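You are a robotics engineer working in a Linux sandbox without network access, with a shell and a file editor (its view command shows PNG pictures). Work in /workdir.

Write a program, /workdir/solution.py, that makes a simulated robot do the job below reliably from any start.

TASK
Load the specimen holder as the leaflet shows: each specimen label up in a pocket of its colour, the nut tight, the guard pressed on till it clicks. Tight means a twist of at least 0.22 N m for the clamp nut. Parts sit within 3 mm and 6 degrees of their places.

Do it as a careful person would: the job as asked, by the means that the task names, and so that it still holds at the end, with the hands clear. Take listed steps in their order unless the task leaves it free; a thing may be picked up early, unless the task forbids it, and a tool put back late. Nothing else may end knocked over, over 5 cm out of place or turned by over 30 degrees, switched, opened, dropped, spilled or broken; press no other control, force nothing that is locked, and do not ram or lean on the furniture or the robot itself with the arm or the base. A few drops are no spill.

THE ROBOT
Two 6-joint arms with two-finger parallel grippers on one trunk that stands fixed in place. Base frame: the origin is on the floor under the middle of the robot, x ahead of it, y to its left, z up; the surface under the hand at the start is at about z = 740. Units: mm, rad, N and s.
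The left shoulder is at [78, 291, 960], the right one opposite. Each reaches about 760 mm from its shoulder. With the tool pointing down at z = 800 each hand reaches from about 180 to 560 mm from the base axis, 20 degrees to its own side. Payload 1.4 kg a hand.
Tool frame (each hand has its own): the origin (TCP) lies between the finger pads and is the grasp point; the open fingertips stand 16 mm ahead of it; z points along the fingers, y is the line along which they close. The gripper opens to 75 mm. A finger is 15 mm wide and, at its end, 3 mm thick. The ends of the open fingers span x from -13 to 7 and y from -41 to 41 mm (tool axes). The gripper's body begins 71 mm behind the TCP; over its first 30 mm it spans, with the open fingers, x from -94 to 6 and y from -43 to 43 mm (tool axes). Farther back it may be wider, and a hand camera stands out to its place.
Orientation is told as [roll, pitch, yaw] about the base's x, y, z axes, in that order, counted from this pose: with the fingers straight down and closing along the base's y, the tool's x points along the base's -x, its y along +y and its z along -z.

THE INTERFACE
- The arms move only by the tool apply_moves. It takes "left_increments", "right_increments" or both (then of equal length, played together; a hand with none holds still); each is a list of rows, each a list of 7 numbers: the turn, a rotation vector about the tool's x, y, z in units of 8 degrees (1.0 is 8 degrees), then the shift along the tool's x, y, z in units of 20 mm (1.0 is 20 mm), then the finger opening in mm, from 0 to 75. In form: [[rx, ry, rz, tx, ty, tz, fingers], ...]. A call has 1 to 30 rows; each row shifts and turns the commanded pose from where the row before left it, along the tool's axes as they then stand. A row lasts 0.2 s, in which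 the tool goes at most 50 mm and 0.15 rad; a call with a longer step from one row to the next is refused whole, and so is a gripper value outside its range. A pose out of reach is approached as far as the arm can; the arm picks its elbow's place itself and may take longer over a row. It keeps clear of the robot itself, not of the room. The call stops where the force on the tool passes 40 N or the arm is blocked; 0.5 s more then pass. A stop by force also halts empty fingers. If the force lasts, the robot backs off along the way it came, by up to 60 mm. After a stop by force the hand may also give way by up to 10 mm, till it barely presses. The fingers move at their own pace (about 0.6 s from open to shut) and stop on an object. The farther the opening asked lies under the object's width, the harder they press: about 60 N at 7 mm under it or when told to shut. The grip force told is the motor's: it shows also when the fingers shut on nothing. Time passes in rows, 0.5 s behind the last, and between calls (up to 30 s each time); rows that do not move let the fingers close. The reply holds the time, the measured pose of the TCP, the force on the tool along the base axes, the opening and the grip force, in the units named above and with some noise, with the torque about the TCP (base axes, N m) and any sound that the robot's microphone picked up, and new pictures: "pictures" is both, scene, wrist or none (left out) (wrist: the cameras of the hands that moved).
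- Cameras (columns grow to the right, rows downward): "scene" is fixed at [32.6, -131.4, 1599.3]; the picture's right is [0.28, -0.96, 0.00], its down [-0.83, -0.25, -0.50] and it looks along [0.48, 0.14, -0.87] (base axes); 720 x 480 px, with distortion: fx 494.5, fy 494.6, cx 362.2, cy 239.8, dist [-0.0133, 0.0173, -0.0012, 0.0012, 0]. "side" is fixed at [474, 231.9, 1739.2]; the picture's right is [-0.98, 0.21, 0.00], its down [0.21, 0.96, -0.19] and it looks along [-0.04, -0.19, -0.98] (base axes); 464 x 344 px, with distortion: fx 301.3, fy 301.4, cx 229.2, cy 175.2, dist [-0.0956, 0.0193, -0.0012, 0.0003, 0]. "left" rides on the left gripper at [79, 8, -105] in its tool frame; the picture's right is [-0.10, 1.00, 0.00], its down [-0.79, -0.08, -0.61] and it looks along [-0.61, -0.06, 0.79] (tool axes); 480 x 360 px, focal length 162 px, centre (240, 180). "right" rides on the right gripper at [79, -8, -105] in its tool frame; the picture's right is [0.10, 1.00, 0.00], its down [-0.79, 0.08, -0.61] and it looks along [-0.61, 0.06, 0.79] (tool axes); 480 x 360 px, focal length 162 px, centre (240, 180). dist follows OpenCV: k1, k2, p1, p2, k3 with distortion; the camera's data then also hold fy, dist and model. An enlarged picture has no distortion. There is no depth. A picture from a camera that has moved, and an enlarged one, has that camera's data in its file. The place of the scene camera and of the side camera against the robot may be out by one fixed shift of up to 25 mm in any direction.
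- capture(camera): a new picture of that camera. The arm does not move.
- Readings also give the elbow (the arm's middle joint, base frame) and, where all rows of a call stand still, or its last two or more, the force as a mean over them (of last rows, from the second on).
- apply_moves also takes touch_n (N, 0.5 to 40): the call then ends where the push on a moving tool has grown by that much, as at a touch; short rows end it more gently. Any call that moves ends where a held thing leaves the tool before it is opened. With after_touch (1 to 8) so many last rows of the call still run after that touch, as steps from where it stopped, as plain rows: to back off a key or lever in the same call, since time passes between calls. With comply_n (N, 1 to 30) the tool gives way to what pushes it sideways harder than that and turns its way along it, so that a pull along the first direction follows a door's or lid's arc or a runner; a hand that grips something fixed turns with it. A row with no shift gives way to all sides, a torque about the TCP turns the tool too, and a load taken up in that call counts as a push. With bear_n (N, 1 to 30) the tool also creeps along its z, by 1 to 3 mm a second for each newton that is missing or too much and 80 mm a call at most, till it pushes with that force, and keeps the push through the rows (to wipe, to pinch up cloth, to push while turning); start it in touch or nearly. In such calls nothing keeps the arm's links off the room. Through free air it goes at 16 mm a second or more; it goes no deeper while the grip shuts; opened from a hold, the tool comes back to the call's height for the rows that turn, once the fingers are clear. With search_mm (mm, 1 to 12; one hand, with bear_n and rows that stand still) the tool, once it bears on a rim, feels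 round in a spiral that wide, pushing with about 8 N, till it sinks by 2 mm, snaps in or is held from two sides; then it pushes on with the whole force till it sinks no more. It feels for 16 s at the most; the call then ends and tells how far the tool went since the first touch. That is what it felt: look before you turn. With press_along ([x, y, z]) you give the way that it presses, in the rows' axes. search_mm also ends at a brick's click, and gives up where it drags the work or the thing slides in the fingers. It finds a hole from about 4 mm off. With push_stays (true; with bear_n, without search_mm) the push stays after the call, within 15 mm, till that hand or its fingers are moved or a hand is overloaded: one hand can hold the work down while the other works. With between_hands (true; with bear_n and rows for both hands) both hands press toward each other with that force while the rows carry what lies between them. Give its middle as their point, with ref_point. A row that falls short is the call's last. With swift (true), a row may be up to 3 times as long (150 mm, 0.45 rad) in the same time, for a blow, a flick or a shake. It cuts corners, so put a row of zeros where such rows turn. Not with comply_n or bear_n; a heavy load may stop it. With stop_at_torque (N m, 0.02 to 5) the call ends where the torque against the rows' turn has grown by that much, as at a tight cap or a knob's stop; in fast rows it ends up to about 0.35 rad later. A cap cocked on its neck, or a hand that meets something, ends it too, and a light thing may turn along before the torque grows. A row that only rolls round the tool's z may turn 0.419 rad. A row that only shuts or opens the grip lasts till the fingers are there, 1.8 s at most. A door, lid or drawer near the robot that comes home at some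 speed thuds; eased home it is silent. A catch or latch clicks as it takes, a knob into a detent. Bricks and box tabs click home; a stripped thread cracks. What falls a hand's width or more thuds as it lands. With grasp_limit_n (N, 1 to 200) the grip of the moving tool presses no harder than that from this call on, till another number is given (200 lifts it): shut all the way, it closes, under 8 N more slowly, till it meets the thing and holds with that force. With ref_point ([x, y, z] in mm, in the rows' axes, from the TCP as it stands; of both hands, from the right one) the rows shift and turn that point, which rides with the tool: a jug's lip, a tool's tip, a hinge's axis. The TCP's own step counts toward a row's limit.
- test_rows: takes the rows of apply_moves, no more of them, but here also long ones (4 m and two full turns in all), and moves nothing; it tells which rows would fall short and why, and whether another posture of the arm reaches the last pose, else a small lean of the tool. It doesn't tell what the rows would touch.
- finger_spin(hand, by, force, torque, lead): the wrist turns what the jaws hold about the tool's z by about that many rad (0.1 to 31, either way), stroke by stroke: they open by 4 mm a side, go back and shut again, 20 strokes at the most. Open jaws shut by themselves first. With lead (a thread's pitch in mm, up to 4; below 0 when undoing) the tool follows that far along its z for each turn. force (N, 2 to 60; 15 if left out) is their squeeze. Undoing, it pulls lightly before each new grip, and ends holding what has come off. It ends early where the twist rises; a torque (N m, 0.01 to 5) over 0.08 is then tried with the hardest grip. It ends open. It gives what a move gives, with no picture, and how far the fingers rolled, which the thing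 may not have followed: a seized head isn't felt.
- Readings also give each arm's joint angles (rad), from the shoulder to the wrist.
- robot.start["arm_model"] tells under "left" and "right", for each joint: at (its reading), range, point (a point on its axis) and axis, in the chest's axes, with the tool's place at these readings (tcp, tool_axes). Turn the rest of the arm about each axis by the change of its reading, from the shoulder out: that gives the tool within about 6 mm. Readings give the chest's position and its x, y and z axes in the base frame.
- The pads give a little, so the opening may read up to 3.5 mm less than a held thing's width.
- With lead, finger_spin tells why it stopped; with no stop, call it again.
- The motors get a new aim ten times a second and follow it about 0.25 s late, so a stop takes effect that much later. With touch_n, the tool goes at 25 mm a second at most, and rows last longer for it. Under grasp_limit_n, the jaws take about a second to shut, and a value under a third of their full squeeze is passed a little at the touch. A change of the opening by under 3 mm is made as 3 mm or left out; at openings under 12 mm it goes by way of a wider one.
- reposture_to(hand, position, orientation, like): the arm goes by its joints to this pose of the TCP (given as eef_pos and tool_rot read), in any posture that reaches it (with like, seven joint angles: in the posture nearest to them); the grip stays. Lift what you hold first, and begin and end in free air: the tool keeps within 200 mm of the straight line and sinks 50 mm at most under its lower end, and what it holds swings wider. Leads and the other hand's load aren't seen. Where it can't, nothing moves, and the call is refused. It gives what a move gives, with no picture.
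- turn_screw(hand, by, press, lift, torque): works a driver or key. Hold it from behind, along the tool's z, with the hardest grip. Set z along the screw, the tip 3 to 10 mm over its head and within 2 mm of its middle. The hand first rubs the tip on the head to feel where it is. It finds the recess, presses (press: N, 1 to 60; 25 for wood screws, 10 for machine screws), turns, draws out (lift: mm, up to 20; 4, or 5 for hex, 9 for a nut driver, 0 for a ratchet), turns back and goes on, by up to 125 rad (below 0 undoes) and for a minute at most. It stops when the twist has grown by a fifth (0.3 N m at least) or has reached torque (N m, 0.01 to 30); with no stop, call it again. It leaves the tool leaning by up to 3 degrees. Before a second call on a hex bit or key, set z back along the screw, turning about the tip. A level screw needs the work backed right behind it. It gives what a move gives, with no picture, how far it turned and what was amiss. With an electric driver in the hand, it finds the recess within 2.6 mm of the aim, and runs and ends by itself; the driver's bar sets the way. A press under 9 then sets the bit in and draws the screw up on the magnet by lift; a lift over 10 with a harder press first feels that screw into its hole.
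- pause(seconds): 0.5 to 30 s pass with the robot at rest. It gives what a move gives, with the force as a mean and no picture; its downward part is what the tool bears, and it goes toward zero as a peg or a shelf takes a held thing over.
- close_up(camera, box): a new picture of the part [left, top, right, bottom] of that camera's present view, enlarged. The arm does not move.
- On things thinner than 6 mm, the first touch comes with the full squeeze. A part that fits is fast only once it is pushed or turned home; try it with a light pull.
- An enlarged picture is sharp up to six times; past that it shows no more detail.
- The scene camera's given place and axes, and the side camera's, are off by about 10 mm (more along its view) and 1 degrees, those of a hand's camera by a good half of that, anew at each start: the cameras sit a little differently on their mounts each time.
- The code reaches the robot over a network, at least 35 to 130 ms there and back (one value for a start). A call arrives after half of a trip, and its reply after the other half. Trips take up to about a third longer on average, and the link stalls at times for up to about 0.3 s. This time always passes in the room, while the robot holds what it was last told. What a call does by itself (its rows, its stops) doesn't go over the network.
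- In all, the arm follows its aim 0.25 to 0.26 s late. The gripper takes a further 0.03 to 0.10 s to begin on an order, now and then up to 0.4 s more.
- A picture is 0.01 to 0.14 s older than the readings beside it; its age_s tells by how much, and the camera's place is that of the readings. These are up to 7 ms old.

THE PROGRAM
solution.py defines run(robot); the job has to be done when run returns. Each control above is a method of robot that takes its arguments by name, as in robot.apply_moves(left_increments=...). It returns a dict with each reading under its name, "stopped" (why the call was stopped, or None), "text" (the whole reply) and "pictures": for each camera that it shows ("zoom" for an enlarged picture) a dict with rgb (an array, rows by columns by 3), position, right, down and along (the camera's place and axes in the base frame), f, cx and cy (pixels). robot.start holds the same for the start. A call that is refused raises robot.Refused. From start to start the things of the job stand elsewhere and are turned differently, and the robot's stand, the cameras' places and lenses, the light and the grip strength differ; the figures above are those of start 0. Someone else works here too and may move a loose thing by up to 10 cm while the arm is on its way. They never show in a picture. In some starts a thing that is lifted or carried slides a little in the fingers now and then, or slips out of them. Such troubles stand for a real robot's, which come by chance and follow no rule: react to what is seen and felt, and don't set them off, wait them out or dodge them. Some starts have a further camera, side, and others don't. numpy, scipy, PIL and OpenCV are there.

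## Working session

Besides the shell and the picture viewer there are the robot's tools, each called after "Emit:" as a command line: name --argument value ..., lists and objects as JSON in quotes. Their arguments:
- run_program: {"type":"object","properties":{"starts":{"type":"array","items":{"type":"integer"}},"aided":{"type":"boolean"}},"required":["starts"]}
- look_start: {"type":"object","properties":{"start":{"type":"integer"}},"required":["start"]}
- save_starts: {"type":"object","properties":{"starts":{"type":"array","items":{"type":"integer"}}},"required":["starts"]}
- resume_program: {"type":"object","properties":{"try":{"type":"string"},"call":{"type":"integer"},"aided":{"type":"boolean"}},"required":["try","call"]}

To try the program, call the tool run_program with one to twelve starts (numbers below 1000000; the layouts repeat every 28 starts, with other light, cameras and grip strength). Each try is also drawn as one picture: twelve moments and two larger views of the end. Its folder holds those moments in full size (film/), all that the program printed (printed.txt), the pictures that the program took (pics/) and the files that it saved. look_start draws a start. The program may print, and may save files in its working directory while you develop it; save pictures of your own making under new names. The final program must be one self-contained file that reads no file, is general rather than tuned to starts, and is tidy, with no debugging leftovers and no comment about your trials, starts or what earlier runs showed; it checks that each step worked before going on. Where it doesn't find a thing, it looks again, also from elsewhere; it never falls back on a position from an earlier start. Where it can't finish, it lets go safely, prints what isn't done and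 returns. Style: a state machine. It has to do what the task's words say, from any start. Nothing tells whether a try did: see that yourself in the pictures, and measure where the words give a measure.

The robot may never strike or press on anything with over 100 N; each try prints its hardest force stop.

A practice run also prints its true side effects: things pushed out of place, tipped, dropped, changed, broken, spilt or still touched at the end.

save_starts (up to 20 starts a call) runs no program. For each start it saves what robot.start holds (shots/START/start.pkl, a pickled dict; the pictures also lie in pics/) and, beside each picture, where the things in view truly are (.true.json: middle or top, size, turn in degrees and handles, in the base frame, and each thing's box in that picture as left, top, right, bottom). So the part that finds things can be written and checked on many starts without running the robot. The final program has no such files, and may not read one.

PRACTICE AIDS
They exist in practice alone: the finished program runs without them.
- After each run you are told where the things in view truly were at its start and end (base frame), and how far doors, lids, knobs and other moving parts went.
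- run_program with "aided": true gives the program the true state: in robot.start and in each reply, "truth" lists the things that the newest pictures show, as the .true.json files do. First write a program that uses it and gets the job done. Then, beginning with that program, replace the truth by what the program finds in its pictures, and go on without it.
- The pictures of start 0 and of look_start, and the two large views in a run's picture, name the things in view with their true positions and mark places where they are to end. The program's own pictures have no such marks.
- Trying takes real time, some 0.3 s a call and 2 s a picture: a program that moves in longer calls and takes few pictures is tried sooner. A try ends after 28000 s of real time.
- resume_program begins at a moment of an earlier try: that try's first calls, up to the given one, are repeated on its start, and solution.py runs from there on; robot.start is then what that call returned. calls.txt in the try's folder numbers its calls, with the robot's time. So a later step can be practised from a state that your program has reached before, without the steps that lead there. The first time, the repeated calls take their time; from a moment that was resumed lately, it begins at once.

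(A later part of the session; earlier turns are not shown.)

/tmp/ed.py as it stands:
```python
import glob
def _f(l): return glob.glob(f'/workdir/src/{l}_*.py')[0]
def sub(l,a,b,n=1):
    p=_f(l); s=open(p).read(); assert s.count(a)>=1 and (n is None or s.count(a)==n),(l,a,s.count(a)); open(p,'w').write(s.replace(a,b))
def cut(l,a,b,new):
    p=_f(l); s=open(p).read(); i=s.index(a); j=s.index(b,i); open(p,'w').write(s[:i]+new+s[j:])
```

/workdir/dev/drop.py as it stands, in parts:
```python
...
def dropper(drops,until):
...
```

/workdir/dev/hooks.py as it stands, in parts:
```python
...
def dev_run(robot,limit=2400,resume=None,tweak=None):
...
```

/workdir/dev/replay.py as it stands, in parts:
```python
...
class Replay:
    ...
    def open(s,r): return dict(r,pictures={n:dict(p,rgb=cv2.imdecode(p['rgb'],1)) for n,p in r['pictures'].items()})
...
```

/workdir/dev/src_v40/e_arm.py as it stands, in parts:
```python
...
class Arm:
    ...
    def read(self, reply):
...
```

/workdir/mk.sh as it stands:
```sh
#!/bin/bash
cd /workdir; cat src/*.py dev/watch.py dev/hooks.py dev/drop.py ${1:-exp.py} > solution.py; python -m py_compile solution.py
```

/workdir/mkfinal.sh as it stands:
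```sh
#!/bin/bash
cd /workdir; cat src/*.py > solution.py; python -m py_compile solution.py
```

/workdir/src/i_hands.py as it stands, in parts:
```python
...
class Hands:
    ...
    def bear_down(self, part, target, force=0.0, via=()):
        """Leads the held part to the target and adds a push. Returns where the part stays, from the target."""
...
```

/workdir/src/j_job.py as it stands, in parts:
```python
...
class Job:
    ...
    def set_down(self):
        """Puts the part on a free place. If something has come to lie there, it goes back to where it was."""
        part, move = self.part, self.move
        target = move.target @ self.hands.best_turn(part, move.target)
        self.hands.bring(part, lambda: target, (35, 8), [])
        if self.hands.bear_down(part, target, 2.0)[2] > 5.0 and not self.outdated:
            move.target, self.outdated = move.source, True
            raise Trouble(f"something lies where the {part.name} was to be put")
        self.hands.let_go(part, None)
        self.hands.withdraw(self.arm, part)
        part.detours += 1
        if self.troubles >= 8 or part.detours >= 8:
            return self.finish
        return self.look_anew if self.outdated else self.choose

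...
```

```bash
cd /workdir; cat src/g_world.py
```

```text
# ----------------------------------------------------------------------------
# What is known of the room, and how pictures add to it
# ----------------------------------------------------------------------------

ON_TABLE = np.array([0.002, 0.002, 0.3, 60.0, 60.0, 0.3])
GRASP_POINT = np.array([0.0, 0.0, 11.0])
NUDGE = np.array([0.06, 0.06, 0.08, 5.0, 5.0, 4.0])
SLID = NUDGE * [0.03, 0.03, 1, 1, 1, 0.1]
FALLEN = np.array([0.15, 0.15, 0.3, 12.0, 12.0, 8.0])


def box(xs, ys, zs):
    return np.array([[x, y, z] for x in xs for y in ys for z in zs], float)


def hand_pieces(opening):
    """The gripper and its camera as convex pieces, in the tool's frame."""
    g = opening / 2
    sections = [box((back, front), (g, g + thick), (z,))
                for z, back, front, thick in ((16, -4, 7, 3), (-6, -24, 7, 9), (-40, -56, 6, 28), (-58, -78, 6, 36))]
    fingers = [np.vstack(pair) * [1, way, 1] for pair in zip(sections, sections[1:]) for way in (-1, 1)]
    camera = carry(pose(rotm([0, -0.66, 0]), [79, 0, -105]), box((-8, 8), (-22, 22), (-32, 0)))
    return fingers + [box((-85, 0), (-48, 48), (-71, -58)), box((-94, 6), (-43, 43), (-101, -71)),
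                      box((-80, -8), (-36, 36), (-190, -101)), camera]


def link_pieces(arm):
    joints = carry(arm.footing(), arm.chain.frames(arm.q + arm.error())[2])
    corners = 38 * box(*[(-1, 1)] * 3)
    return [np.vstack([a + corners, b + corners]) for a, b in zip(joints[:4], joints[1:5])]


class Camera:
    def __init__(self, name, start, belief, arm=None):
        self.name, self.arm, self.lens = name, arm, View(start["pictures"][name])
        if arm:
            self.mount = belief.add(inv(arm.told) @ self.lens.told, [0.012] * 3 + [5.0] * 3)
        else:
            self.mount = belief.add(self.lens.told, [0.018] * 3 + [18.0, 18.0, 25.0])
        self.unknowns = [self.mount] + (arm.unknowns if arm else [])
        self.white, self.calibrated = None, False

    def pose(self):
        return self.arm.tool() @ self.mount.value if self.arm else self.mount.value

    def frame(self, points):
        """The box of the camera's picture that just holds these points."""
        size = np.array([self.lens.width, self.lens.height])
        pixels = self.lens.image(carry(inv(self.pose()), points)).clip(0, size)
        half = size / 2 * np.clip((np.ptp(pixels, axis=0) / size).max(), 1 / 5, 1)
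        middle = np.clip((pixels.min(0) + pixels.max(0)) / 2, half, size - half)
        return [int(round(v)) for v in (*(middle - half), *(middle + half))]


class Part:
    """place is its pose on its parent: the arm that holds it, the part that it sits on, or None for the table."""

    def __init__(self, name, place):
        self.name, self.kind, self.place = name, KINDS[name], place
        self.parent, self.grip, self.failed_moves, self.detours = None, None, [], 0
        self.sightings, self.pin_votes = {}, np.zeros(2)

    @property
    def held(self):
        return isinstance(self.parent, Arm)

    @property
    def unknowns(self):
        return [self.place] + (self.parent.unknowns if self.parent else [])

    @property
    def bottom(self):
        """The lowest part of the stack that this one is in."""
        return self.parent.bottom if isinstance(self.parent, Part) else self

    @property
    def sure(self):
        """Whether it has been seen from two places at least and, if it is the plate, its pins as well."""
        return len(self.sightings) > 1 and (self.name != "plate" or np.ptp(self.pin_votes) > 0.2)

    @property
    def pin_yaw(self):
        return self.pin_votes.argmax() * np.pi / 2

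    def pose(self):
        return self.parent.pose() @ self.place.value if self.parent else self.place.value

    def hull(self, margin=0.0):
        radius = self.kind.radius * (1.4 if self.name == "plate" else 1.0) + margin
        rings = [circle(radius, z, count=12) for z in (-margin, self.kind.solids[0][2])]
        return carry(self.pose(), np.vstack(rings + [(self.kind.height + margin) * UP]))


class World:
    def __init__(self, robot):
        self.robot, self.belief = robot, Belief()
        self.arms = {hand: Arm(robot, hand, self.belief) for hand in ("left", "right")}
        self.cameras = {name: Camera(name, robot.start, self.belief, self.arms.get(name))
                        for name in ("scene", "side", "left", "right") if name in robot.start["pictures"]}
        self.parts, self.cleared = [], []

    def all(self, name):
        """The parts of a kind: those in hand or in place, and then the ones seen most often."""
        parts = [part for part in self.parts if part.name == name and part.sightings]
        parts.sort(key=lambda part: (part.parent is None, not part.sure, -sum(part.sightings.values())))
        return parts[:KINDS[name].number]

    def one(self, name):
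        return next(iter(self.all(name)), None)

    def known(self):
        return [part for name in KINDS for part in self.all(name)]

    def small_parts(self):
        return [part for part in self.known() if part.name not in ("plate", "disc")]

    def missing(self):
        return [name for name, kind in KINDS.items() if sum(part.sure for part in self.all(name)) < kind.number]

    def attach(self, part, parent, sigmas, adjust=lambda T: T):
        """Hands a part over to a new parent; adjust tells how that changes its pose on the parent."""
        self.belief.redefine(part.place, lambda: adjust(inv(parent.pose()) @ part.pose() if parent else part.pose()),
                             part.unknowns + (parent.unknowns if parent else []), sigmas)
        part.parent = parent

    def lose(self, part, shift=0.0):
        """Takes a part to be anywhere on the table round about, until it is seen again."""
        T = shifted(part.pose(), shift)
        self.attach(part, None, ON_TABLE, lambda _: standing(T[0, 3], T[1, 3], TABLE, yaw_of(T)))
        part.sightings = {}

    def look(self, camera, points=None):
        """A new picture, enlarged on these points if they are given, with the robot masked in it."""
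        if points is None:
            view = View(self.robot.capture(camera=camera.name)["pictures"][camera.name], camera.white)
            camera.white = view.white
        else:
            reply = self.robot.close_up(camera=camera.name, box=camera.frame(points))
            view = View(reply["pictures"]["zoom"], camera.white)
        view.camera = camera
        return self.masked(view)

    def masked(self, view):
        view.T, view.hidden[:] = view.camera.pose(), 0
        for arm in self.arms.values():
            links = [] if arm is view.camera.arm else link_pieces(arm)
            for piece in [carry(arm.tool(), piece) for piece in hand_pieces(arm.opening)] + links:
                points = carry(inv(view.T), piece)
                if points[:, 2].min() > 20:
                    view.cover(points, view.hidden, 0.006 * view.f[0] + 1)
        return view

    def take(self, view, predict, unknowns, fit, size, period=2 * np.pi, trial=False):
        """Feeds a fit to the filter, allowing for the errors of the model; or only tells how unlikely it is."""
        T, doubt = self.belief.doubt(predict, unknowns)
        yaw = yaw_of(inv(fit.T) @ T)
        D = standing(0, 0, 0, yaw - wrap(yaw, period) if period else yaw)
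        seen, M = fit.T @ D, np.kron(np.eye(2), D[:3, :3])
        eye = inv(seen)[:3, 3]
        pixels, across = view.f[0] * size / norm(eye), 0.15 + 0.3 * norm(eye) / view.f[0]
        floor = np.diag([0.004 + 0.4 / pixels] * 2 + [0.003 + 0.3 / pixels if period else 10.0] + [across] * 3) ** 2
        floor[3:, 3:] += np.outer(eye, eye) * (0.002 + 0.3 / pixels) ** 2
        soften = np.linalg.inv(np.eye(6) + M.T @ fit.info @ M @ floor)
        information, pull = soften @ M.T @ fit.info @ M, soften @ M.T @ fit.pull
        if trial:
            miss = twist(inv(seen) @ T)
            return miss @ np.linalg.solve(np.eye(6) + information @ doubt, information @ miss)
        self.belief.update(predict, unknowns, seen, information, pull)
        view.T = view.camera.pose()

    def take_part(self, view, part, fit, trial=False):
        return self.take(view, lambda: inv(view.camera.pose()) @ part.pose(), view.camera.unknowns + part.unknowns,
                         fit, part.kind.radius, part.kind.period, trial)

    def calibrate(self, arm):
        """Finds where the hand's camera sits from the fingers that it shows."""
        camera = self.cameras[arm.hand]
        view = self.look(camera, carry(arm.tool(), box((-40, 10), (-62, 62), (-30, 30))))
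        view.hidden[:] = 0
        T, doubt = self.belief.doubt(lambda: inv(camera.mount.value), [camera.mount])
        spread = np.sqrt(np.trace(doubt[3:, 3:])) * view.f[0] / norm(T[:3, 3])
        fit = Fit(view, fingers_shape(arm.opening), T).slide(1.6 * spread + 3)
        fit.refine(doubt * 2, (0.4 * spread + 4, 8, 5, 3), T)
        if fit.support > 0.7:
            self.take(view, lambda: inv(camera.mount.value), [camera.mount], fit, 40.0)
        return fit.support > 0.7

    def outline_of(self, part, kind):
        """The part's shape as one of this kind, less what the parts around it hide."""
        back = inv(part.pose())
        others = [(carry(back, other.pose()[:3, 3]), other.kind.solids) for other in self.known() if other is not part]

        def shape(o):
            kind.shape(o)
            if part.name == "plate" and part.sure:
                pins_shape(o, part.pin_yaw)
            for centre, solids in others:
                for radius, low, high in solids if norm(centre) < 220 else ():
                    o.solid(radius, centre[2] + low, centre[2] + high, centre[:2])
        return shape

    def guesses(self, part, loose):
        """Steps by which a part may be off, each with the doubt that is left, the likeliest first:
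        it may have been nudged, have swung in the fingers, or have fallen onto something."""
        nudge = NUDGE if loose and loose.parent else SLID
        yield np.eye(4), 0.1 * nudge
        if loose:
            yield np.eye(4), nudge
        if part.held:
            for angle in (-0.18, 0.18, -0.36, 0.36):
                yield inv(part.place.value) @ turned(part.place.value, [0, angle, 0], GRASP_POINT), nudge
        elif loose is part and part.name != "plate":
            yield np.eye(4), SLID * [1, 1, 4, 2.5, 2.5, 1]
            for lean, rise in product([np.zeros(3), *circle(0.25, 0.0, count=4)], (8, 22)):
                yield pose(rotm(lean), rise * UP), FALLEN

    def fit_from(self, view, part, kind, T, doubt):
        spread = view.f[0] / norm(T[:3, 3]) * np.sqrt(np.linalg.eigvalsh(doubt[3:, 3:])[-1])
        fit = Fit(view, self.outline_of(part, kind), T).slide(2.5 * spread + 2)
        if part.name == "nut":
            T = T @ standing(0, 0, 0, yaw_of(inv(T) @ fit.spin(rad(np.arange(-9, 12, 3.75))).T))
        return fit.refine(doubt, (22, 13)[:int(spread > 25)] + (min(0.5 * spread, 10) + 3, 4, 3), T)

    def fit_either_way(self, view, part, T, doubt):
        """The fit, and the kind that gave it: a loose nut that fits badly may lie the other way up."""
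        fit = self.fit_from(view, part, part.kind, T, doubt)
        if part.name == "nut" and part.parent is None and fit.support < 0.85:
            kind = KINDS["nut"] if part.kind is UPTURNED_NUT else UPTURNED_NUT
            other = self.fit_from(view, part, kind, T, doubt)
            if other.support > max(fit.support + 0.15, 0.78):
                return other, kind
        return fit, part.kind

    def is_twin(self, view, part, fit):
        """Whether the fit lies on another part of the same kind."""
        twins = [inv(view.T) @ other.pose() for other in self.all(part.name) if other is not part]
        return any(norm(cross(unit(fit.T[:3, 3]), T[:3, 3])) < 15 for T in twins)

    def measure(self, view, part, loose=None):
        """Fits a part where it should be and tells whether it was found. It may also be some way off
        if a loose part is named, itself or one under it, which then is taken to have moved."""
        camera = view.camera
        expected, doubt = self.belief.doubt(lambda: inv(camera.pose()) @ part.pose(), camera.unknowns + part.unknowns)
        if expected[2, 3] < 40 or len(Fit(view, self.outline_of(part, part.kind), expected).lay_out()[0]) < 10:
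            return False
        choices = []
        for k, (step, extra) in enumerate(self.guesses(part, loose)):
            fit, kind = self.fit_either_way(view, part, expected @ step, 1.5 * doubt + np.diag(extra) ** 2)
            if fit.support > 0.65 and fit.support * fit.count > 14:
                if self.take_part(view, part, fit, trial=True) < (30 if loose else 12):
                    choices.append((fit.support + 0.1 * (k == 0), fit, kind, 0.0))
                elif loose and fit.support > 0.78 and not self.is_twin(view, part, fit):
                    if k < 2 or looks_right(part.name, fit):
                        choices.append((fit.support, fit, kind, np.hypot(extra if k else 10 * extra, twist(step))))
            if choices and (k or fit.support > 0.85):
                break
        if choices:
            _, fit, part.kind, surprise = max(choices, key=lambda choice: choice[0])
            self.belief.loosen((loose or part).place, surprise)
            self.take_part(view, part, fit)
            self.note(view, part, fit)
        return bool(choices)

    def note(self, view, part, fit):
        part.sightings[tuple(np.rint(view.told[:3, 3] / 70))] = fit.support
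        if part.name == "plate" and not any(other.name == "disc" and other.parent for other in self.parts):
            self.count_pins(view, part)

    def count_pins(self, view, plate):
        """Votes for the two sides of the plate that show a bright dot with dark all round it."""
        T, level = inv(view.T) @ plate.pose(), view.maps[..., LUM].copy()
        for k in range(4):
            centre = PIN_OFFSET * rotm([0, 0, k * np.pi / 2])[:2, 0]
            dot, ring = (view.image(carry(T, circle(radius, PIN_TOP - 1, centre, 12))) for radius in (1.5, 11.0))
            if view.shows(dot).all():
                contrast = sample(level, dot[None]).max() - np.percentile(sample(level, ring[None]), 80)
                plate.pin_votes[k % 2] += max(0.0, contrast - 0.05)

    def search(self, view):
        """Looks a picture over for parts that stand on the table, and matches them with the known ones."""
        for part in self.known():
            if part.held or part.parent and self.one("plate"):
                view.cover(carry(inv(view.T), part.hull(3.0)), view.hidden, 2.0)
        for _ in range(2):
            doubt = self.belief.doubt(view.camera.pose, view.camera.unknowns)[1]
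            tilt, before = np.sqrt(np.linalg.eigvalsh(doubt[:3, :3])[-1]) + 0.003, view.T
            found, waiting = spot(view, tilt), [part for part in self.parts if part.parent is None]
            if tilt < 0.03:
                break
            self.match(view, [sighting for sighting in found if sighting[0] != "guard"], list(waiting))
            if norm(rotv(before[:3, :3].T @ view.T[:3, :3])) < 0.02:
                break
        for name, fit in self.match(view, found, waiting):
            x, y = view.at_height(view.image(fit.T[:3, 3]), TABLE)[:2]
            if all(norm(other.pose()[:2, 3] - (x, y)) > other.kind.radius + 5 for other in self.known()
                   if other.sure or other.kind.radius > KINDS[name].radius):
                part = Part(name, self.belief.add(standing(x, y, TABLE, yaw_of(view.T @ fit.T)), ON_TABLE))
                self.parts.append(part)
                self.take_part(view, part, fit)
                self.note(view, part, fit)
        for plate, part in product(self.all("plate"), self.parts):
            inside = np.abs((inv(plate.pose()) @ part.pose())[:2, 3]).max() < PLATE_HALF + 10
            if part.parent is None and part.grip and (inside or not part.sightings):
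                self.search_holder(self.masked(view), part)

    def search_holder(self, view, part):
        """Looks for a part that has left the fingers on top of the plate and of what stands on that."""
        to_plate = inv(self.one("plate").pose()) @ view.T
        fits = [fit for height in (16, 30, 45, 60) for _, fit in spot(view, 0.1, TABLE + height, [part.name])
                if np.abs((to_plate @ fit.T)[:2, 3]).max() < PLATE_HALF + 30 and not self.is_twin(view, part, fit)]
        if fits:
            fit = max(fits, key=lambda fit: fit.support)
            self.attach(part, None, FALLEN, lambda _: view.T @ fit.T)
            self.take_part(view, part, fit)
            self.note(view, part, fit)

    def match(self, view, found, parts):
        """Takes in the sightings that agree with known parts, the surest first, and returns the others."""
        found = list(found)
        for _ in range(len(found)):
            cost = np.array([[min(self.take_part(view, part, fit, trial=True), 40) if part.name == name else 40
                              for part in parts] for name, fit in found]).reshape(len(found), len(parts))
            pairs = [(i, j) for i, j in zip(*linear_sum_assignment(cost)) if cost[i, j] < 40]
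            if not pairs:
                break
            ambiguity = [15 * part.kind.number - part.kind.radius / 5 for part in parts]
            i, j = min(pairs, key=lambda pair: cost[pair] + ambiguity[pair[1]])
            part, fit = parts.pop(j), found.pop(i)[1]
            self.take_part(view, part, fit)
            self.note(view, part, fit)
        return found
```

```bash
cd /workdir; grep -H "pressed (2.0,)" runs/*/log.txt | sed 's/^\([^:]*\):.*\(\[[0-9]*\]\) pressed.*off \[\(.*\)\] lean\(.*\)/\1 \2 \3 \4/' | awk '$5>2.9' ; grep -n -B12 -A14 "pressed (2.0,): off.* 5\.[36]\]" runs/*/log.txt | cut -c1-190 | head -80
```

```text
runs/017_start1/log.txt [198] 1.  1.5 5.3  0.7 F [1.1 0.8 7.8]
runs/030_start0/log.txt [135] 7.3 7.6 3.   2.0 F [ 4.9  4.6 -1.4]
runs/034_start8/log.txt [48] -0.5 -0.1  4.2  0.1 F [-2.4  1.8 -0.9]
runs/036_start13/log.txt [28]  2.5 -0.3  5.6  0.7 F [-5.7  9.8  2.1]
runs/045_start1011/log.txt [89]  13.8 -12.2  20.8  4.7 F [-0.7 -0.1  5.6]
runs/017_start1/log.txt-168-  [189] plate: sup 1.00 n 90 chi 0 moved [ 0.2 -0.1 -0.2]
runs/017_start1/log.txt-169-  [189] disc: sup 0.97 n 74 chi 1 moved [ 0.2 -0.2  0. ]
runs/017_start1/log.txt-170-  [189] pressure plate: sup 0.93 n 90 chi 1 moved [ 0.2 -0.2 -0.1]
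runs/017_start1/log.txt-171-  [189] nut(held): sup 0.85 n 68 chi 6 moved [-0.8  1.7 -0.4]
runs/017_start1/log.txt-172-  [191] plate: sup 1.00 n 82 chi 1 moved [ 0.7  0.1 -0.1]
runs/017_start1/log.txt-173-  [191] disc: sup 0.99 n 72 chi 1 moved [ 0.2 -0.1 -0. ]
runs/017_start1/log.txt-174-  [191] pressure plate: sup 0.88 n 75 chi 1 moved [ 0.1 -0.2 -0. ]
runs/017_start1/log.txt-175-  [191] nut(held): sup 0.84 n 70 chi 4 moved [-0.3  0.6 -0.6]
runs/017_start1/log.txt-176-  [194] settle [-2.7  2.  -1.9] 0.6deg -> [0.4 0.  0.7] 0.5deg in 3
runs/017_start1/log.txt-177-  [195] pressed (){'circling': 0.0}: off [0.8 1.1 4.2] lean 0.5 F [-0.7  0.5  4. ]
runs/017_start1/log.txt-178-  [196] pressed (){'circling': 2.0}: off [0.8 2.  4.7] lean 0.9 F [ 2.1  0.2 -0.7]
runs/017_start1/log.txt-179-  [197] pressed (){'circling': 3.5}: off [1.3 2.  5.8] lean 0.9 F [ 3.7  0.8 -1.4]
runs/017_start1/log.txt:180:  [198] pressed (2.0,): off [1.  1.5 5.3] lean 0.7 F [1.1 0.8 7.8]
runs/017_start1/log.txt-181-  [199] pressure plate: sup 0.87 n 70 chi 1 moved [-0.1  0.2 -0.3]
runs/017_start1/log.txt-182-  [199] nut(held): sup 0.79 n 70 chi 0 moved [-0.1  0.2 -0.2]
runs/017_start1/log.txt-183-STROKE 0 z 65.3->65.4 turned -199.9 of -200 F [-5.1 -1.6  2. ] M [-0.06, -0.09, 0.05] off [3.4 4.4]
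runs/017_start1/log.txt-184-  [206] pressure plate: sup 0.94 n 54 chi 2 moved [ 0.  -1.3  0.4]
runs/017_start1/log.txt-185-  [206] nut: sup 0.02 n 84 NOT FOUND
runs/017_start1/log.txt-186-   nut at [ 0.   0.  65.4] 0.0
runs/017_start1/log.txt-187-  [207] settle [ 2.9 -3.   2.3] 0.8deg -> [-0.4 -0.2 -2.1] 0.4deg in 1
runs/017_start1/log.txt-188-Trouble: the left fingers stand at 7 mm, not at 41
runs/017_start1/log.txt-189-== recover [208] t 420
runs/017_start1/log.txt-190-== search [211] t 425
runs/017_start1/log.txt-191-PICK nut [465.9 434.4] left grip (41, 2.5) tilt 10 az 20 cost 0.3 final True t 425
runs/017_start1/log.txt-192-  [213] nut: sup 0.05 n 82 NOT FOUND
runs/017_start1/log.txt-193-Trouble: the nut is not where it was
runs/017_start1/log.txt-194-== recover [213] t 430
--
runs/030_start17/log.txt-22-PART nut [ 766.7 -390.9  740. ] yaw 0.0 seen 1 (spare)
runs/030_start17/log.txt-23-pins [[0.0, 6.87]] missing []
runs/030_start17/log.txt-24-== tidy [28] t 59
runs/030_start17/log.txt-25-PICK guard [719.9 -48.6] right grip (24, 13) tilt 53 az 20 cost 25.6 final False t 59
runs/030_start17/log.txt-26-  [31] guard: sup 1.00 n 51 chi 1 moved [0.8 2.5 2.6]
runs/030_start17/log.txt-27-  [34] guard: sup 1.00 n 50 chi 4 moved [ 2.1 -0.   3.2]
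runs/030_start17/log.txt-28-  [34] settle [ 0.7  0.1 -5.1] 0.3deg
runs/030_start17/log.txt-29-  [39] settle [-4.2 -1.2 -8. ] 1.5deg -> [-1.5 -0.3 -2.4] 0.4deg in 4
runs/030_start17/log.txt-30-== set_down [40] t 102
runs/030_start17/log.txt-31-  [42] guard(held): sup 1.00 n 44 chi 1 moved [0.7 0.8 1.5]
runs/030_start17/log.txt-32-  [44] guard(held): sup 0.95 n 44 chi 0 moved [0.  0.1 0. ]
runs/030_start17/log.txt-33-  [46] settle [-1.3 -0.1  0.6] 0.5deg -> [0.4 0.5 1.3] 0.1deg in 2
runs/030_start17/log.txt:34:  [47] pressed (2.0,): off [0.4 0.8 1. ] lean 0.2 F [-2.1 -2.8  5.6]
runs/030_start17/log.txt-35-== tidy [51] t 122
runs/030_start17/log.txt-36-PICK disc [743.3 166.6] left grip (26, 22) tilt 55 az 350 cost 25.3 final False t 122
runs/030_start17/log.txt-37-  [55] disc: sup 0.89 n 246 chi 7 moved [-0.3  5.5  5.7]
runs/030_start17/log.txt-38-  [57] disc: sup 0.91 n 277 chi 1 moved [-0.4  0.2  0.5]
runs/030_start17/log.txt-39-  [57] settle [0.1 1.2 0.4] 0.5deg
runs/030_start17/log.txt-40-  [59] settle [-1.2  1.3  0.4] 0.4deg -> [-0.7 -0.   0.3] 0.1deg in 1
runs/030_start17/log.txt-41-== set_down [60] t 159
runs/030_start17/log.txt-42-  [62] disc(held): sup 0.83 n 104 chi 0 moved [0.2 0.1 0. ]
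runs/030_start17/log.txt-43-  [64] disc(held): sup 0.80 n 104 chi 1 moved [-0.1 -0.  -0. ]
runs/030_start17/log.txt-44-  [68] settle [-2.7 -1.9  3.5] 0.6deg -> [-1.   1.5  0.9] 0.8deg in 4
runs/030_start17/log.txt-45-  [69] pressed (2.0,): off [-1.   0.1  1.4] lean 0.3 F [-8.7  1.3  2. ]
runs/030_start17/log.txt-46-PICK disc [684.  145.1] left grip (26, 22) tilt 40 az 350 cost 8.3 final True t 182
runs/030_start17/log.txt-47-  [76] disc: sup 0.97 n 263 chi 2 moved [-2.4  0.7  1. ]
runs/030_start17/log.txt-48-  [78] disc: sup 0.96 n 256 chi 1 moved [-0.3 -0.2  0.3]
--
runs/036_start13/log.txt-16-PART guard [302.6 -71.4 740. ] yaw 0.2 seen 3
runs/036_start13/log.txt-17-PART nut [ 752.2 -404.1  740. ] yaw 0.1 seen 1 (spare)
runs/036_start13/log.txt-18-pins [[0.0, 1.26], [0.0, 0.0]] missing []
runs/036_start13/log.txt-19-== tidy [13] t 25
runs/036_start13/log.txt-20-PICK disc [728. 166.] left grip (26, 22) tilt 50 az 350 cost 15.4 final False t 25
runs/036_start13/log.txt-21-  [16] disc: sup 0.95 n 255 chi 2 moved [ 0.2 -3.2  5.8]
runs/036_start13/log.txt-22-  [18] disc: sup 0.95 n 257 chi 1 moved [-0.2 -0.1  0.6]
runs/036_start13/log.txt-23-  [18] settle [0.4 1.8 0.9] 0.4deg
runs/036_start13/log.txt-24-  [20] settle [-1.4  1.6 -1.4] 0.6deg -> [-0.4 -0.1 -0.7] 0.1deg in 1
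runs/036_start13/log.txt-25-== set_down [21] t 63
runs/036_start13/log.txt-26-  [23] disc(held): sup 0.96 n 223 chi 0 moved [-0.2  0.   0.1]
runs/036_start13/log.txt-27-  [27] settle [-4.9 -3.   1.2] 0.9deg -> [ 0.4  0.6 -1. ] 1.3deg in 3
runs/036_start13/log.txt:28:  [28] pressed (2.0,): off [ 2.5 -0.3  5.6] lean 0.7 F [-5.7  9.8  2.1]
runs/036_start13/log.txt-29-PICK disc [ 447.5 -200.3] right grip (26, 22) tilt 25 az 0 cost 2.6 final True t 86
runs/036_start13/log.txt-30-  [35] disc: sup 0.97 n 270 chi 1 moved [-0.2 -1.4  1.4]
runs/036_start13/log.txt-31-  [37] disc: sup 0.94 n 253 chi 1 moved [-0.5  0.2 -0.2]
runs/036_start13/log.txt-32-  [37] settle [-0.8 -0.9 -1.5] 0.4deg
runs/036_start13/log.txt-33-  [40] settle [-1.9 -0.8 -1.1] 0.5deg -> [-0.9 -0.4 -0.4] 0.3deg in 2
runs/036_start13/log.txt-34-  [43] plate: sup 0.98 n 49 chi 1 moved [ 0.9 -1.4  2.3]
runs/036_start13/log.txt-35-  [43] disc(held): sup 0.96 n 217 chi 0 moved [0.  0.  0.1]
runs/036_start13/log.txt-36-  [45] plate: sup 0.98 n 55 chi 0 moved [-0.  -0.2  0.3]
runs/036_start13/log.txt-37-  [48] settle [-1.4  1.3  1. ] 0.3deg -> [-0.4 -0.5  1.3] 0.7deg in 3
runs/036_start13/log.txt-38-  [49] pressed (): off [ 0.2 -0.7  3. ] lean 0.1 F [ 0.3  0.7 -1.6]
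runs/036_start13/log.txt-39-  [50] pressed (4.0,): off [-0.8  0.3  0.8] lean 0.3 F [-0.5 -0.2  2.6]
```

```bash
cd /workdir; python - <<'E'
exec(open('/tmp/ed.py').read())
sub('j','self.hands.bear_down(part, target, 2.0)[2] > 5.0 and','self.hands.bear_down(part, target, 2.0)[2] > 8.0 and')
E
grep -n "> 8.0 and" src/j_job.py
cat > exp2.py <<'E'
def run(robot):
    def tweak(job):
        old=Hands.bear_down; once=[1]
        def bd(self,part,target,force=0.0,via=()):
            r=old(self,part,target,force,via)
            if force==2.0 and once:
                once.pop(); return r+[0,0,20]
            return r
        Hands.bear_down=bd
        dropper([],'disc')(job)
    dev_run(robot,limit=700,tweak=tweak)
E
./mk.sh exp2.py
```

```text
199:        if self.hands.bear_down(part, target, 2.0)[2] > 8.0 and not self.outdated:
```

Emit:
run_program --starts '[13]' --aided true

```text
start 13: the program ran to its end; ended at 166 s after 71 calls; force stops 0; side effects: none; picture: runs/049_start13/film.png
truly, at the start (base frame, mm): loading plate middle [549.0, -15.0, 753.0], turned -135.0 degrees; holder disc middle [719.0, 162.0, 774.0], turned -148.0 degrees; black specimen middle [536.0, -218.0, 752.0], turned -23.0 degrees; green specimen middle [419.0, -89.0, 752.0], turned 152.0 degrees; red specimen middle [635.0, -131.0, 752.0], turned 109.0 degrees; black specimen middle [441.0, -307.0, 752.0], turned 21.0 degrees; green specimen middle [475.0, 95.0, 752.0], turned 84.0 degrees; red specimen middle [359.0, -43.0, 752.0], turned -56.0 degrees; pressure plate middle [584.0, 296.0, 749.0], turned -164.0 degrees; clamp nut middle [356.0, 127.0, 747.0], turned -170.0 degrees; thread guard middle [295.0, -73.0, 750.0], turned 166.0 degrees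; black plug middle [206.0, -238.0, 747.0], turned 45.0 degrees; blue plug middle [221.0, -296.0, 747.0], turned 45.0 degrees; red plug middle [146.0, -151.0, 747.0], turned 45.0 degrees; rectifier middle [311.0, -431.0, 791.0], turned -135.0 degrees; leaflet middle [722.0, -254.0, 873.0], turned -133.0 degrees
truly, at the end (base frame, mm): loading plate middle [549.0, -15.0, 753.0], turned -135.0 degrees; holder disc middle [549.0, -15.0, 791.0], turned -135.0 degrees; black specimen middle [536.0, -218.0, 752.0], turned -23.0 degrees; green specimen middle [419.0, -89.0, 752.0], turned 152.0 degrees; red specimen middle [635.0, -131.0, 752.0], turned 109.0 degrees; black specimen middle [441.0, -307.0, 752.0], turned 21.0 degrees; green specimen middle [475.0, 95.0, 752.0], turned 84.0 degrees; red specimen middle [359.0, -43.0, 752.0], turned -56.0 degrees; pressure plate middle [584.0, 296.0, 749.0], turned -164.0 degrees; clamp nut middle [356.0, 127.0, 747.0], turned -170.0 degrees; thread guard middle [295.0, -73.0, 750.0], turned 166.0 degrees; blue plug middle [221.0, -296.0, 747.0], turned 45.0 degrees; rectifier middle [311.0, -431.0, 791.0], turned -135.0 degrees; black plug middle [206.0, -238.0, 747.0], turned 45.0 degrees; leaflet middle [722.0, -254.0, 873.0], turned -133.0 degrees; red plug middle [146.0, -151.0, 747.0], turned 45.0 degrees
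Trouble: something lies where the disc was to be put
Not done: black, black, green, green, red, red, pressure plate, nut, guard, tightening the nut
calls 71 t 166 cpu 39
```

```bash
cd /workdir; grep -v "^PART" runs/049_start13/log.txt | cut -c1-150 | sed -n 1,70p; ./mkfinal.sh; awk 'length>120' solution.py; md5sum solution.py; cp solution.py dev/final_v3.py; cp -r src dev/src_v49; sed -n 1,40p solution.py
```

```text
== survey [0] t 0
  [9] fingers left sup 0.99 mount [  79.4    4.8 -102.9] turn [ 0.3 -0.3  0.3]
  [13] fingers right sup 0.97 mount [  83.4  -10.5 -106.8] turn [-0.3 -0.2 -0.1]
== search [13] t 24
pins [[0.0, 1.33], [0.0, 0.0]] missing []
== tidy [13] t 24
PICK disc [728.1 165.8] left grip (26, 22) tilt 50 az 350 cost 15.3 final False t 24
  [16] disc: sup 0.95 n 256 chi 2 moved [ 0.1 -3.6  5.6]
  [18] disc: sup 0.95 n 259 chi 0 moved [ 0.  -0.1  0.6]
  [19] settle [-0.7  3.   0.4] 0.5deg -> [-0.1  0.2  0.9] 0.5deg in 1
  [21] settle [-0.8 -0.1  2.8] 0.4deg -> [-0.2 -0.2  0.7] 0.4deg in 1
== set_down [22] t 64
  [24] disc(held): sup 0.94 n 223 chi 0 moved [-0.  -0.   0.3]
  [29] settle [-1.6 -1.2  3.1] 0.2deg -> [ 0.7 -0.7  1.8] 0.5deg in 4
  [30] pressed (2.0, ()): off [ 1.1 -1.   5.7] lean 0.7 F [-1.2  1.   1.8]
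Trouble: something lies where the disc was to be put
== recover [30] t 83
== search [32] t 86
== set_down [32] t 86
  [34] disc(held): sup 0.91 n 223 chi 0 moved [-0.1  0.  -0. ]
  [37] settle [-1.   4.2 -0.8] 0.5deg -> [ 0.2 -0.2 -1.4] 1.0deg in 2
  [38] pressed (2.0, ()): off [ 0.  -1.5  2.2] lean 0.2 F [-9.3  2.6  0.5]
== look_anew [42] t 107
== search [42] t 107
== search [44] t 109
== search [47] t 115
== search [49] t 124
PICK disc [727.4 164.2] left grip (26, 22) tilt 48 az 350 cost 16.5 final True t 124
  [52] disc: sup 0.94 n 252 chi 1 moved [0.1 1.1 0.3]
  [54] disc: sup 0.95 n 258 chi 1 moved [-0.  -0.1  0.4]
  [55] settle [-2.7 -3.  -4.5] 0.9deg -> [-0.7 -0.3 -3.7] 0.5deg in 1
  [57] settle [ 2.  -0.1  5.6] 0.6deg -> [ 0.   0.9 -0.7] 0.2deg in 1
  [60] plate: sup 0.98 n 52 chi 7 moved [2.6 2.  3. ]
  [60] disc(held): sup 0.83 n 266 chi 0 moved [-0.3 -0.  -0.3]
  [62] plate: sup 0.97 n 40 chi 2 moved [-0.5 -0.6  0.2]
  [64] settle [-1.3 -0.6  1. ] 0.5deg -> [ 0.4 -0.6  1.1] 0.5deg in 2
  [65] pressed (0.0, [array([[ -0.7,  -0.7,   0. , 558.4],
       [  0.7,  -0.7,  -0. , -12.8],
       [  0. ,   0. ,   1. , 770. ],
       [  0. ,   0. ,   0. ,   1. ]])]): off [-0.9  0.4  2.1] lean 0.3 F [-0.4 -1.  -1.8]
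  [66] pressed (4.0, ()): off [-0.4 -0.3 -0.3] lean 0.2 F [-1.4 -0.1  2.5]
  [71] plate: sup 1.00 n 66 chi 0 moved [-0.3 -0.  -0.3]
  [71] disc: sup 0.91 n 250 chi 1 moved [-0.2 -0.2  0.6]
  seated disc [-0.2 -0.1  0.4] 0.1
Not done: black, black, green, green, red, red, pressure plate, nut, guard, tightening the nut
dab497085d00b4dad279f8d641aa5d97  solution.py
"""Loads the specimen holder: disc, six specimens, pressure plate, clamp nut and thread guard, in the leaflet's order.

The parts are found by fitting their outlines to the pictures. One Kalman filter holds their poses together with the
errors of the arms and the cameras, so that every look also improves the aim. A part is brought over its seat by sight
and goes in by feel. The state machine that does the job is the class Job, at the end of the file.
"""

from collections import namedtuple
from itertools import product

import cv2
import numpy as np
from scipy.optimize import linear_sum_assignment
from scipy.spatial.transform import Rotation

# ----------------------------------------------------------------------------
# Geometry helpers (mm, rad; poses are 4 x 4 matrices)
# ----------------------------------------------------------------------------

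UP = np.array([0.0, 0.0, 1.0])
POINTING_DOWN = np.diag([-1.0, 1.0, -1.0])
rad = np.radians
norm = np.linalg.norm


def rotm(vector):
    return cv2.Rodrigues(np.asarray(vector, float))[0]


def rotv(matrix):
    return Rotation.from_matrix(matrix).as_rotvec()


def pose(rotation=None, position=None):
    T = np.eye(4)
    if rotation is not None:
        T[:3, :3] = rotation
    if position is not None:
        T[:3, 3] = position
    return T
```

Emit:
run_program --starts '[2026,2027,2028,2029,2030]'

```text
start 2026: the program ran to its end; ended at 951 s after 457 calls; force stops 0; side effects: none; picture: runs/050_start2026/film.png
truly, at the start (base frame, mm): loading plate middle [567.0, -139.0, 753.0], turned 46.0 degrees; holder disc middle [734.0, 43.0, 774.0], turned 84.0 degrees; black specimen middle [361.0, -164.0, 752.0], turned 171.0 degrees; green specimen middle [486.0, -283.0, 752.0], turned -91.0 degrees; red specimen middle [264.0, -73.0, 752.0], turned -53.0 degrees; black specimen middle [334.0, -251.0, 752.0], turned 129.0 degrees; green specimen middle [379.0, 48.0, 752.0], turned -136.0 degrees; red specimen middle [409.0, -437.0, 752.0], turned -71.0 degrees; pressure plate middle [592.0, 190.0, 749.0], turned 177.0 degrees; clamp nut middle [533.0, 22.0, 747.0], turned -126.0 degrees; thread guard middle [260.0, -288.0, 750.0], turned 16.0 degrees; blue plug middle [186.0, -402.0, 747.0], turned 45.0 degrees; rectifier middle [276.0, -537.0, 791.0], turned -135.0 degrees
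truly, at the end (base frame, mm): loading plate middle [567.0, -139.0, 753.0], turned 46.0 degrees; holder disc middle [567.0, -140.0, 791.0], turned 46.0 degrees; black specimen middle [602.0, -104.0, 772.0], turned -174.0 degrees; green specimen middle [553.0, -92.0, 772.0], turned -126.0 degrees; red specimen middle [519.0, -127.0, 772.0], turned -115.0 degrees; black specimen middle [532.0, -175.0, 772.0], turned 166.0 degrees; green specimen middle [580.0, -188.0, 772.0], turned -119.0 degrees; red specimen middle [615.0, -152.0, 772.0], turned 15.0 degrees; pressure plate middle [567.0, -140.0, 793.0], turned 104.0 degrees; clamp nut middle [567.0, -140.0, 810.0], turned -172.0 degrees; thread guard middle [567.0, -140.0, 829.0], turned 23.0 degrees; black plug middle [170.0, -344.0, 747.0], turned 45.0 degrees; blue plug middle [186.0, -402.0, 747.0], turned 45.0 degrees; rectifier middle [276.0, -537.0, 791.0], turned -135.0 degrees; hull cell middle [117.0, -668.0, 811.0], turned -135.0 degrees
Trouble: the green is not where it was
The holder is loaded.

start 2027: the program ran to its end; ended at 966 s after 463 calls; force stops 0; side effects: none; picture: runs/050_start2027/film.png
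truly, at the start (base frame, mm): loading plate middle [574.0, -79.0, 753.0], turned -137.0 degrees; holder disc middle [716.0, 137.0, 774.0], turned 18.0 degrees; black specimen middle [339.0, -131.0, 752.0], turned -32.0 degrees; green specimen middle [331.0, -59.0, 752.0], turned -153.0 degrees; red specimen middle [402.0, -35.0, 752.0], turned 73.0 degrees; black specimen middle [382.0, 49.0, 752.0], turned -21.0 degrees; green specimen middle [279.0, -99.0, 752.0], turned 179.0 degrees; red specimen middle [422.0, -200.0, 752.0], turned 50.0 degrees; pressure plate middle [541.0, 233.0, 749.0], turned -146.0 degrees; clamp nut middle [480.0, 94.0, 747.0], turned 88.0 degrees; thread guard middle [293.0, -226.0, 750.0], turned 155.0 degrees; black plug middle [170.0, -274.0, 747.0], turned 45.0 degrees; blue plug middle [186.0, -332.0, 747.0], turned 45.0 degrees; rectifier middle [276.0, -467.0, 791.0], turned -135.0 degrees; leaflet middle [718.0, -256.0, 873.0], turned -139.0 degrees
truly, at the end (base frame, mm): loading plate middle [574.0, -79.0, 753.0], turned -137.0 degrees; holder disc middle [574.0, -79.0, 791.0], turned 42.0 degrees; black specimen middle [537.0, -114.0, 772.0], turned -40.0 degrees; green specimen middle [584.0, -128.0, 772.0], turned -144.0 degrees; red specimen middle [527.0, -64.0, 772.0], turned 32.0 degrees; black specimen middle [611.0, -46.0, 772.0], turned -31.0 degrees; green specimen middle [563.0, -31.0, 772.0], turned -160.0 degrees; red specimen middle [622.0, -95.0, 772.0], turned 92.0 degrees; pressure plate middle [575.0, -79.0, 793.0], turned 155.0 degrees; clamp nut middle [574.0, -79.0, 810.0], turned 32.0 degrees; thread guard middle [574.0, -79.0, 829.0], turned 127.0 degrees; blue plug middle [186.0, -332.0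, 747.0], turned 45.0 degrees; black plug middle [170.0, -274.0, 747.0], turned 45.0 degrees; rectifier middle [276.0, -467.0, 791.0], turned -135.0 degrees; hull cell middle [117.0, -598.0, 811.0], turned -135.0 degrees
Trouble: the red is not where it was
Trouble: the pressure plate does not go in
The holder is loaded.

start 2028: the program ran to its end; ended at 782 s after 388 calls; force stops 0; side effects: none; picture: runs/050_start2028/film.png
truly, at the start (base frame, mm): loading plate middle [442.0, -127.0, 753.0], turned -138.0 degrees; holder disc middle [643.0, 49.0, 774.0], turned 65.0 degrees; black specimen middle [409.0, 130.0, 752.0], turned -163.0 degrees; green specimen middle [207.0, -271.0, 752.0], turned -15.0 degrees; red specimen middle [380.0, -432.0, 752.0], turned -53.0 degrees; black specimen middle [473.0, -363.0, 752.0], turned 144.0 degrees; green specimen middle [228.0, -28.0, 752.0], turned 4.0 degrees; red specimen middle [265.0, -152.0, 752.0], turned 174.0 degrees; pressure plate middle [500.0, 186.0, 749.0], turned 140.0 degrees; clamp nut middle [326.0, 44.0, 747.0], turned -17.0 degrees; thread guard middle [641.0, -136.0, 750.0], turned 127.0 degrees; rectifier middle [240.0, -502.0, 791.0], turned -135.0 degrees
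truly, at the end (base frame, mm): loading plate middle [442.0, -127.0, 753.0], turned -138.0 degrees; holder disc middle [441.0, -127.0, 791.0], turned 41.0 degrees; black specimen middle [479.0, -95.0, 772.0], turned 177.0 degrees; green specimen middle [431.0, -78.0, 772.0], turned 37.0 degrees; red specimen middle [395.0, -111.0, 772.0], turned -1.0 degrees; black specimen middle [403.0, -160.0, 772.0], turned -155.0 degrees; green specimen middle [452.0, -176.0, 772.0], turned -85.0 degrees; red specimen middle [488.0, -143.0, 772.0], turned 135.0 degrees; pressure plate middle [441.0, -127.0, 793.0], turned 71.0 degrees; clamp nut middle [441.0, -127.0, 810.0], turned -86.0 degrees; thread guard middle [441.0, -127.0, 829.0], turned 159.0 degrees; rectifier middle [240.0, -502.0, 791.0], turned -135.0 degrees; hull cell middle [81.0, -633.0, 811.0], turned -135.0 degrees
Trouble: the disc does not go in
The holder is loaded.

start 2029: the program ran to its end; ended at 962 s after 471 calls; force stops 0; side effects: none; picture: runs/050_start2029/film.png
truly, at the start (base frame, mm): loading plate middle [549.0, -15.0, 753.0], turned -135.0 degrees; holder disc middle [719.0, 162.0, 774.0], turned -148.0 degrees; black specimen middle [536.0, -218.0, 752.0], turned -23.0 degrees; green specimen middle [419.0, -89.0, 752.0], turned 152.0 degrees; red specimen middle [635.0, -131.0, 752.0], turned 109.0 degrees; black specimen middle [441.0, -307.0, 752.0], turned 21.0 degrees; green specimen middle [475.0, 95.0, 752.0], turned 84.0 degrees; red specimen middle [359.0, -43.0, 752.0], turned -56.0 degrees; pressure plate middle [584.0, 296.0, 749.0], turned -164.0 degrees; clamp nut middle [356.0, 127.0, 747.0], turned -170.0 degrees; thread guard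 middle [295.0, -73.0, 750.0], turned 166.0 degrees; black plug middle [206.0, -238.0, 747.0], turned 45.0 degrees; red plug middle [146.0, -151.0, 747.0], turned 45.0 degrees; blue plug middle [221.0, -296.0, 747.0], turned 45.0 degrees; rectifier middle [311.0, -431.0, 791.0], turned -135.0 degrees; leaflet middle [722.0, -254.0, 873.0], turned -133.0 degrees
truly, at the end (base frame, mm): loading plate middle [549.0, -15.0, 753.0], turned -135.0 degrees; holder disc middle [549.0, -15.0, 791.0], turned -136.0 degrees; black specimen middle [585.0, 20.0, 772.0], turned 51.0 degrees; green specimen middle [537.0, 34.0, 772.0], turned 145.0 degrees; red specimen middle [597.0, -28.0, 772.0], turned 124.0 degrees; black specimen middle [513.0, -50.0, 772.0], turned -26.0 degrees; green specimen middle [561.0, -63.0, 772.0], turned 98.0 degrees; red specimen middle [500.0, -1.0, 772.0], turned -32.0 degrees; pressure plate middle [548.0, -15.0, 793.0], turned 142.0 degrees; clamp nut middle [549.0, -15.0, 810.0], turned 85.0 degrees; thread guard middle [549.0, -15.0, 829.0], turned -170.0 degrees; rectifier middle [311.0, -431.0, 791.0], turned -135.0 degrees; blue plug middle [221.0, -296.0, 747.0], turned 45.0 degrees; black plug middle [206.0, -238.0, 747.0], turned 45.0 degrees; red plug middle [146.0, -151.0, 747.0], turned 45.0 degrees; hull cell middle [152.0, -562.0, 811.0], turned -135.0 degrees
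Trouble: the green does not go in
The holder is loaded.

start 2030: the program ran to its end; ended at 905 s after 444 calls; force stops 0; side effects: none; picture: runs/050_start2030/film.png
truly, at the start (base frame, mm): loading plate middle [548.0, -25.0, 753.0], turned -135.0 degrees; holder disc middle [738.0, 96.0, 774.0], turned -105.0 degrees; black specimen middle [616.0, -134.0, 752.0], turned -117.0 degrees; green specimen middle [369.0, -150.0, 752.0], turned -128.0 degrees; red specimen middle [341.0, -51.0, 752.0], turned -122.0 degrees; black specimen middle [428.0, 175.0, 752.0], turned -167.0 degrees; green specimen middle [448.0, -172.0, 752.0], turned -51.0 degrees; red specimen middle [481.0, 139.0, 752.0], turned 101.0 degrees; pressure plate middle [563.0, 203.0, 749.0], turned -133.0 degrees; clamp nut middle [395.0, 8.0, 747.0], turned 135.0 degrees; thread guard middle [486.0, 260.0, 750.0], turned -10.0 degrees; black plug middle [206.0, -238.0, 747.0], turned 45.0 degrees; blue plug middle [221.0, -296.0, 747.0], turned 45.0 degrees; red plug middle [146.0, -151.0, 747.0], turned 45.0 degrees; rectifier middle [311.0, -431.0, 791.0], turned -135.0 degrees; leaflet middle [707.0, -255.0, 873.0], turned -137.0 degrees
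truly, at the end (base frame, mm): loading plate middle [548.0, -25.0, 753.0], turned -135.0 degrees; holder disc middle [548.0, -25.0, 791.0], turned -136.0 degrees; black specimen middle [584.0, 10.0, 772.0], turned -42.0 degrees; green specimen middle [536.0, 23.0, 772.0], turned -62.0 degrees; red specimen middle [597.0, -39.0, 772.0], turned -116.0 degrees; black specimen middle [513.0, -60.0, 772.0], turned 168.0 degrees; green specimen middle [561.0, -74.0, 772.0], turned 73.0 degrees; red specimen middle [501.0, -12.0, 772.0], turned 77.0 degrees; pressure plate middle [548.0, -24.0, 793.0], turned -170.0 degrees; clamp nut middle [548.0, -25.0, 810.0], turned 88.0 degrees; thread guard middle [548.0, -25.0, 829.0], turned -125.0 degrees; rectifier middle [311.0, -431.0, 791.0], turned -135.0 degrees; blue plug middle [221.0, -296.0, 747.0], turned 45.0 degrees; black plug middle [206.0, -238.0, 747.0], turned 45.0 degrees; red plug middle [146.0, -151.0, 747.0], turned 45.0 degrees; hull cell middle [152.0, -562.0, 811.0], turned -135.0 degrees
The holder is loaded.
```

View /workdir/runs/050_start2027/film.png

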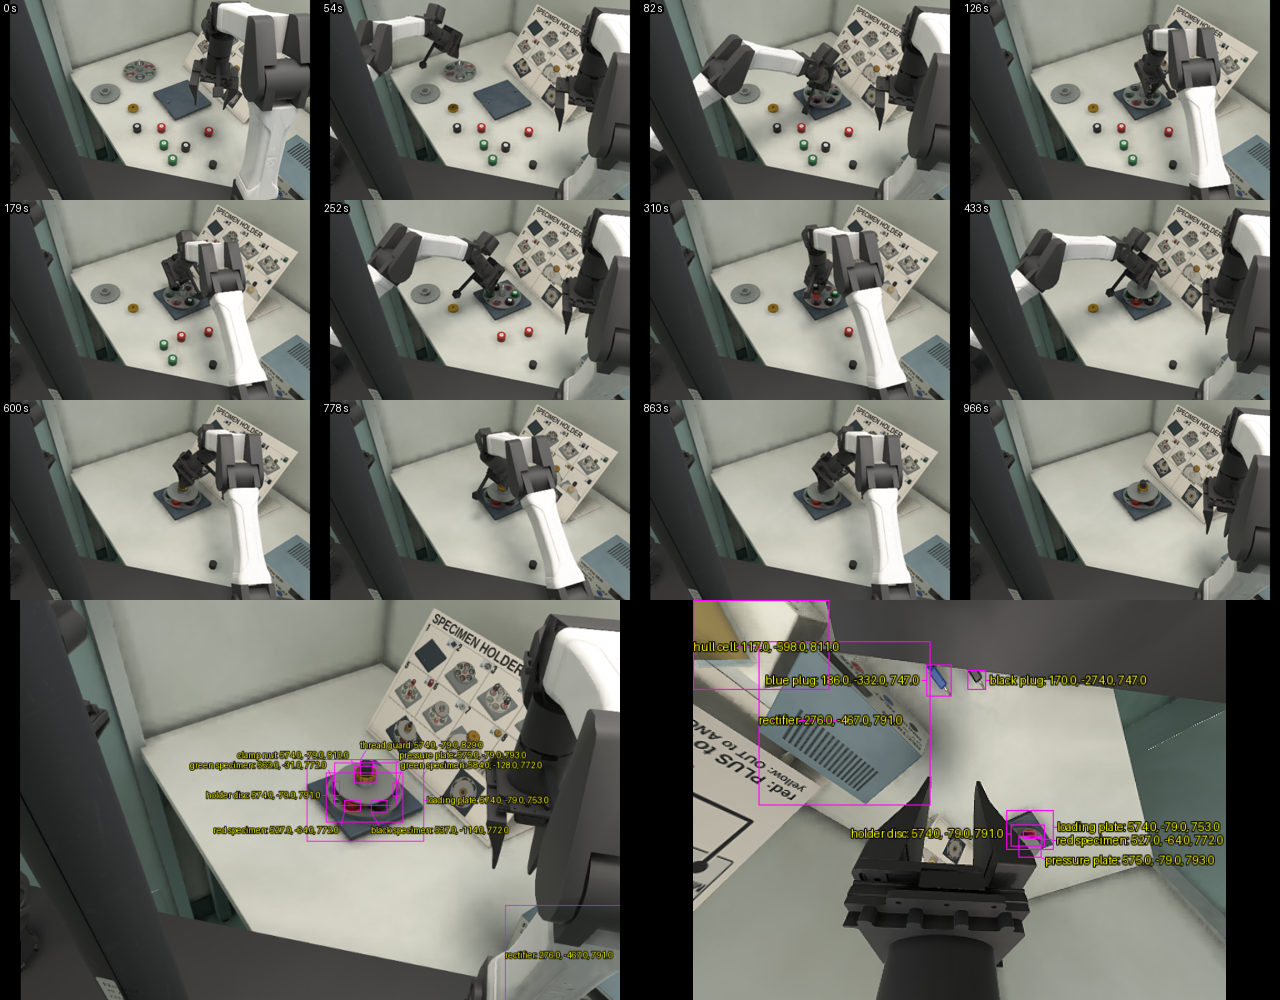

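```bash
cd /workdir; for s in 2026 2027 2028 2029 2030; do echo == $s; cat runs/050_start$s/printed.txt; ls runs/050_start$s; tail -3 runs/050_start$s/calls.txt | cut -c1-220; done
```

```text
== 2026
Trouble: the green is not where it was
The holder is loaded.
calls.txt
film
film.png
pics
printed.txt
solution.py
455 946.6 s apply_moves
456 946.7 s close_up
457 951.2 s apply_moves
== 2027
Trouble: the red is not where it was
Trouble: the pressure plate does not go in
The holder is loaded.
calls.txt
film
film.png
pics
printed.txt
solution.py
461 960.8 s apply_moves
462 960.9 s close_up
463 965.7 s apply_moves
== 2028
Trouble: the disc does not go in
The holder is loaded.
calls.txt
film
film.png
pics
printed.txt
solution.py
386 777.5 s apply_moves
387 777.7 s close_up
388 781.7 s apply_moves
== 2029
Trouble: the green does not go in
The holder is loaded.
calls.txt
film
film.png
pics
printed.txt
solution.py
469 957.1 s apply_moves
470 957.2 s close_up
471 962.2 s apply_moves
== 2030
The holder is loaded.
calls.txt
film
film.png
pics
printed.txt
solution.py
442 900.0 s apply_moves
443 900.1 s close_up
444 905.2 s apply_moves
```

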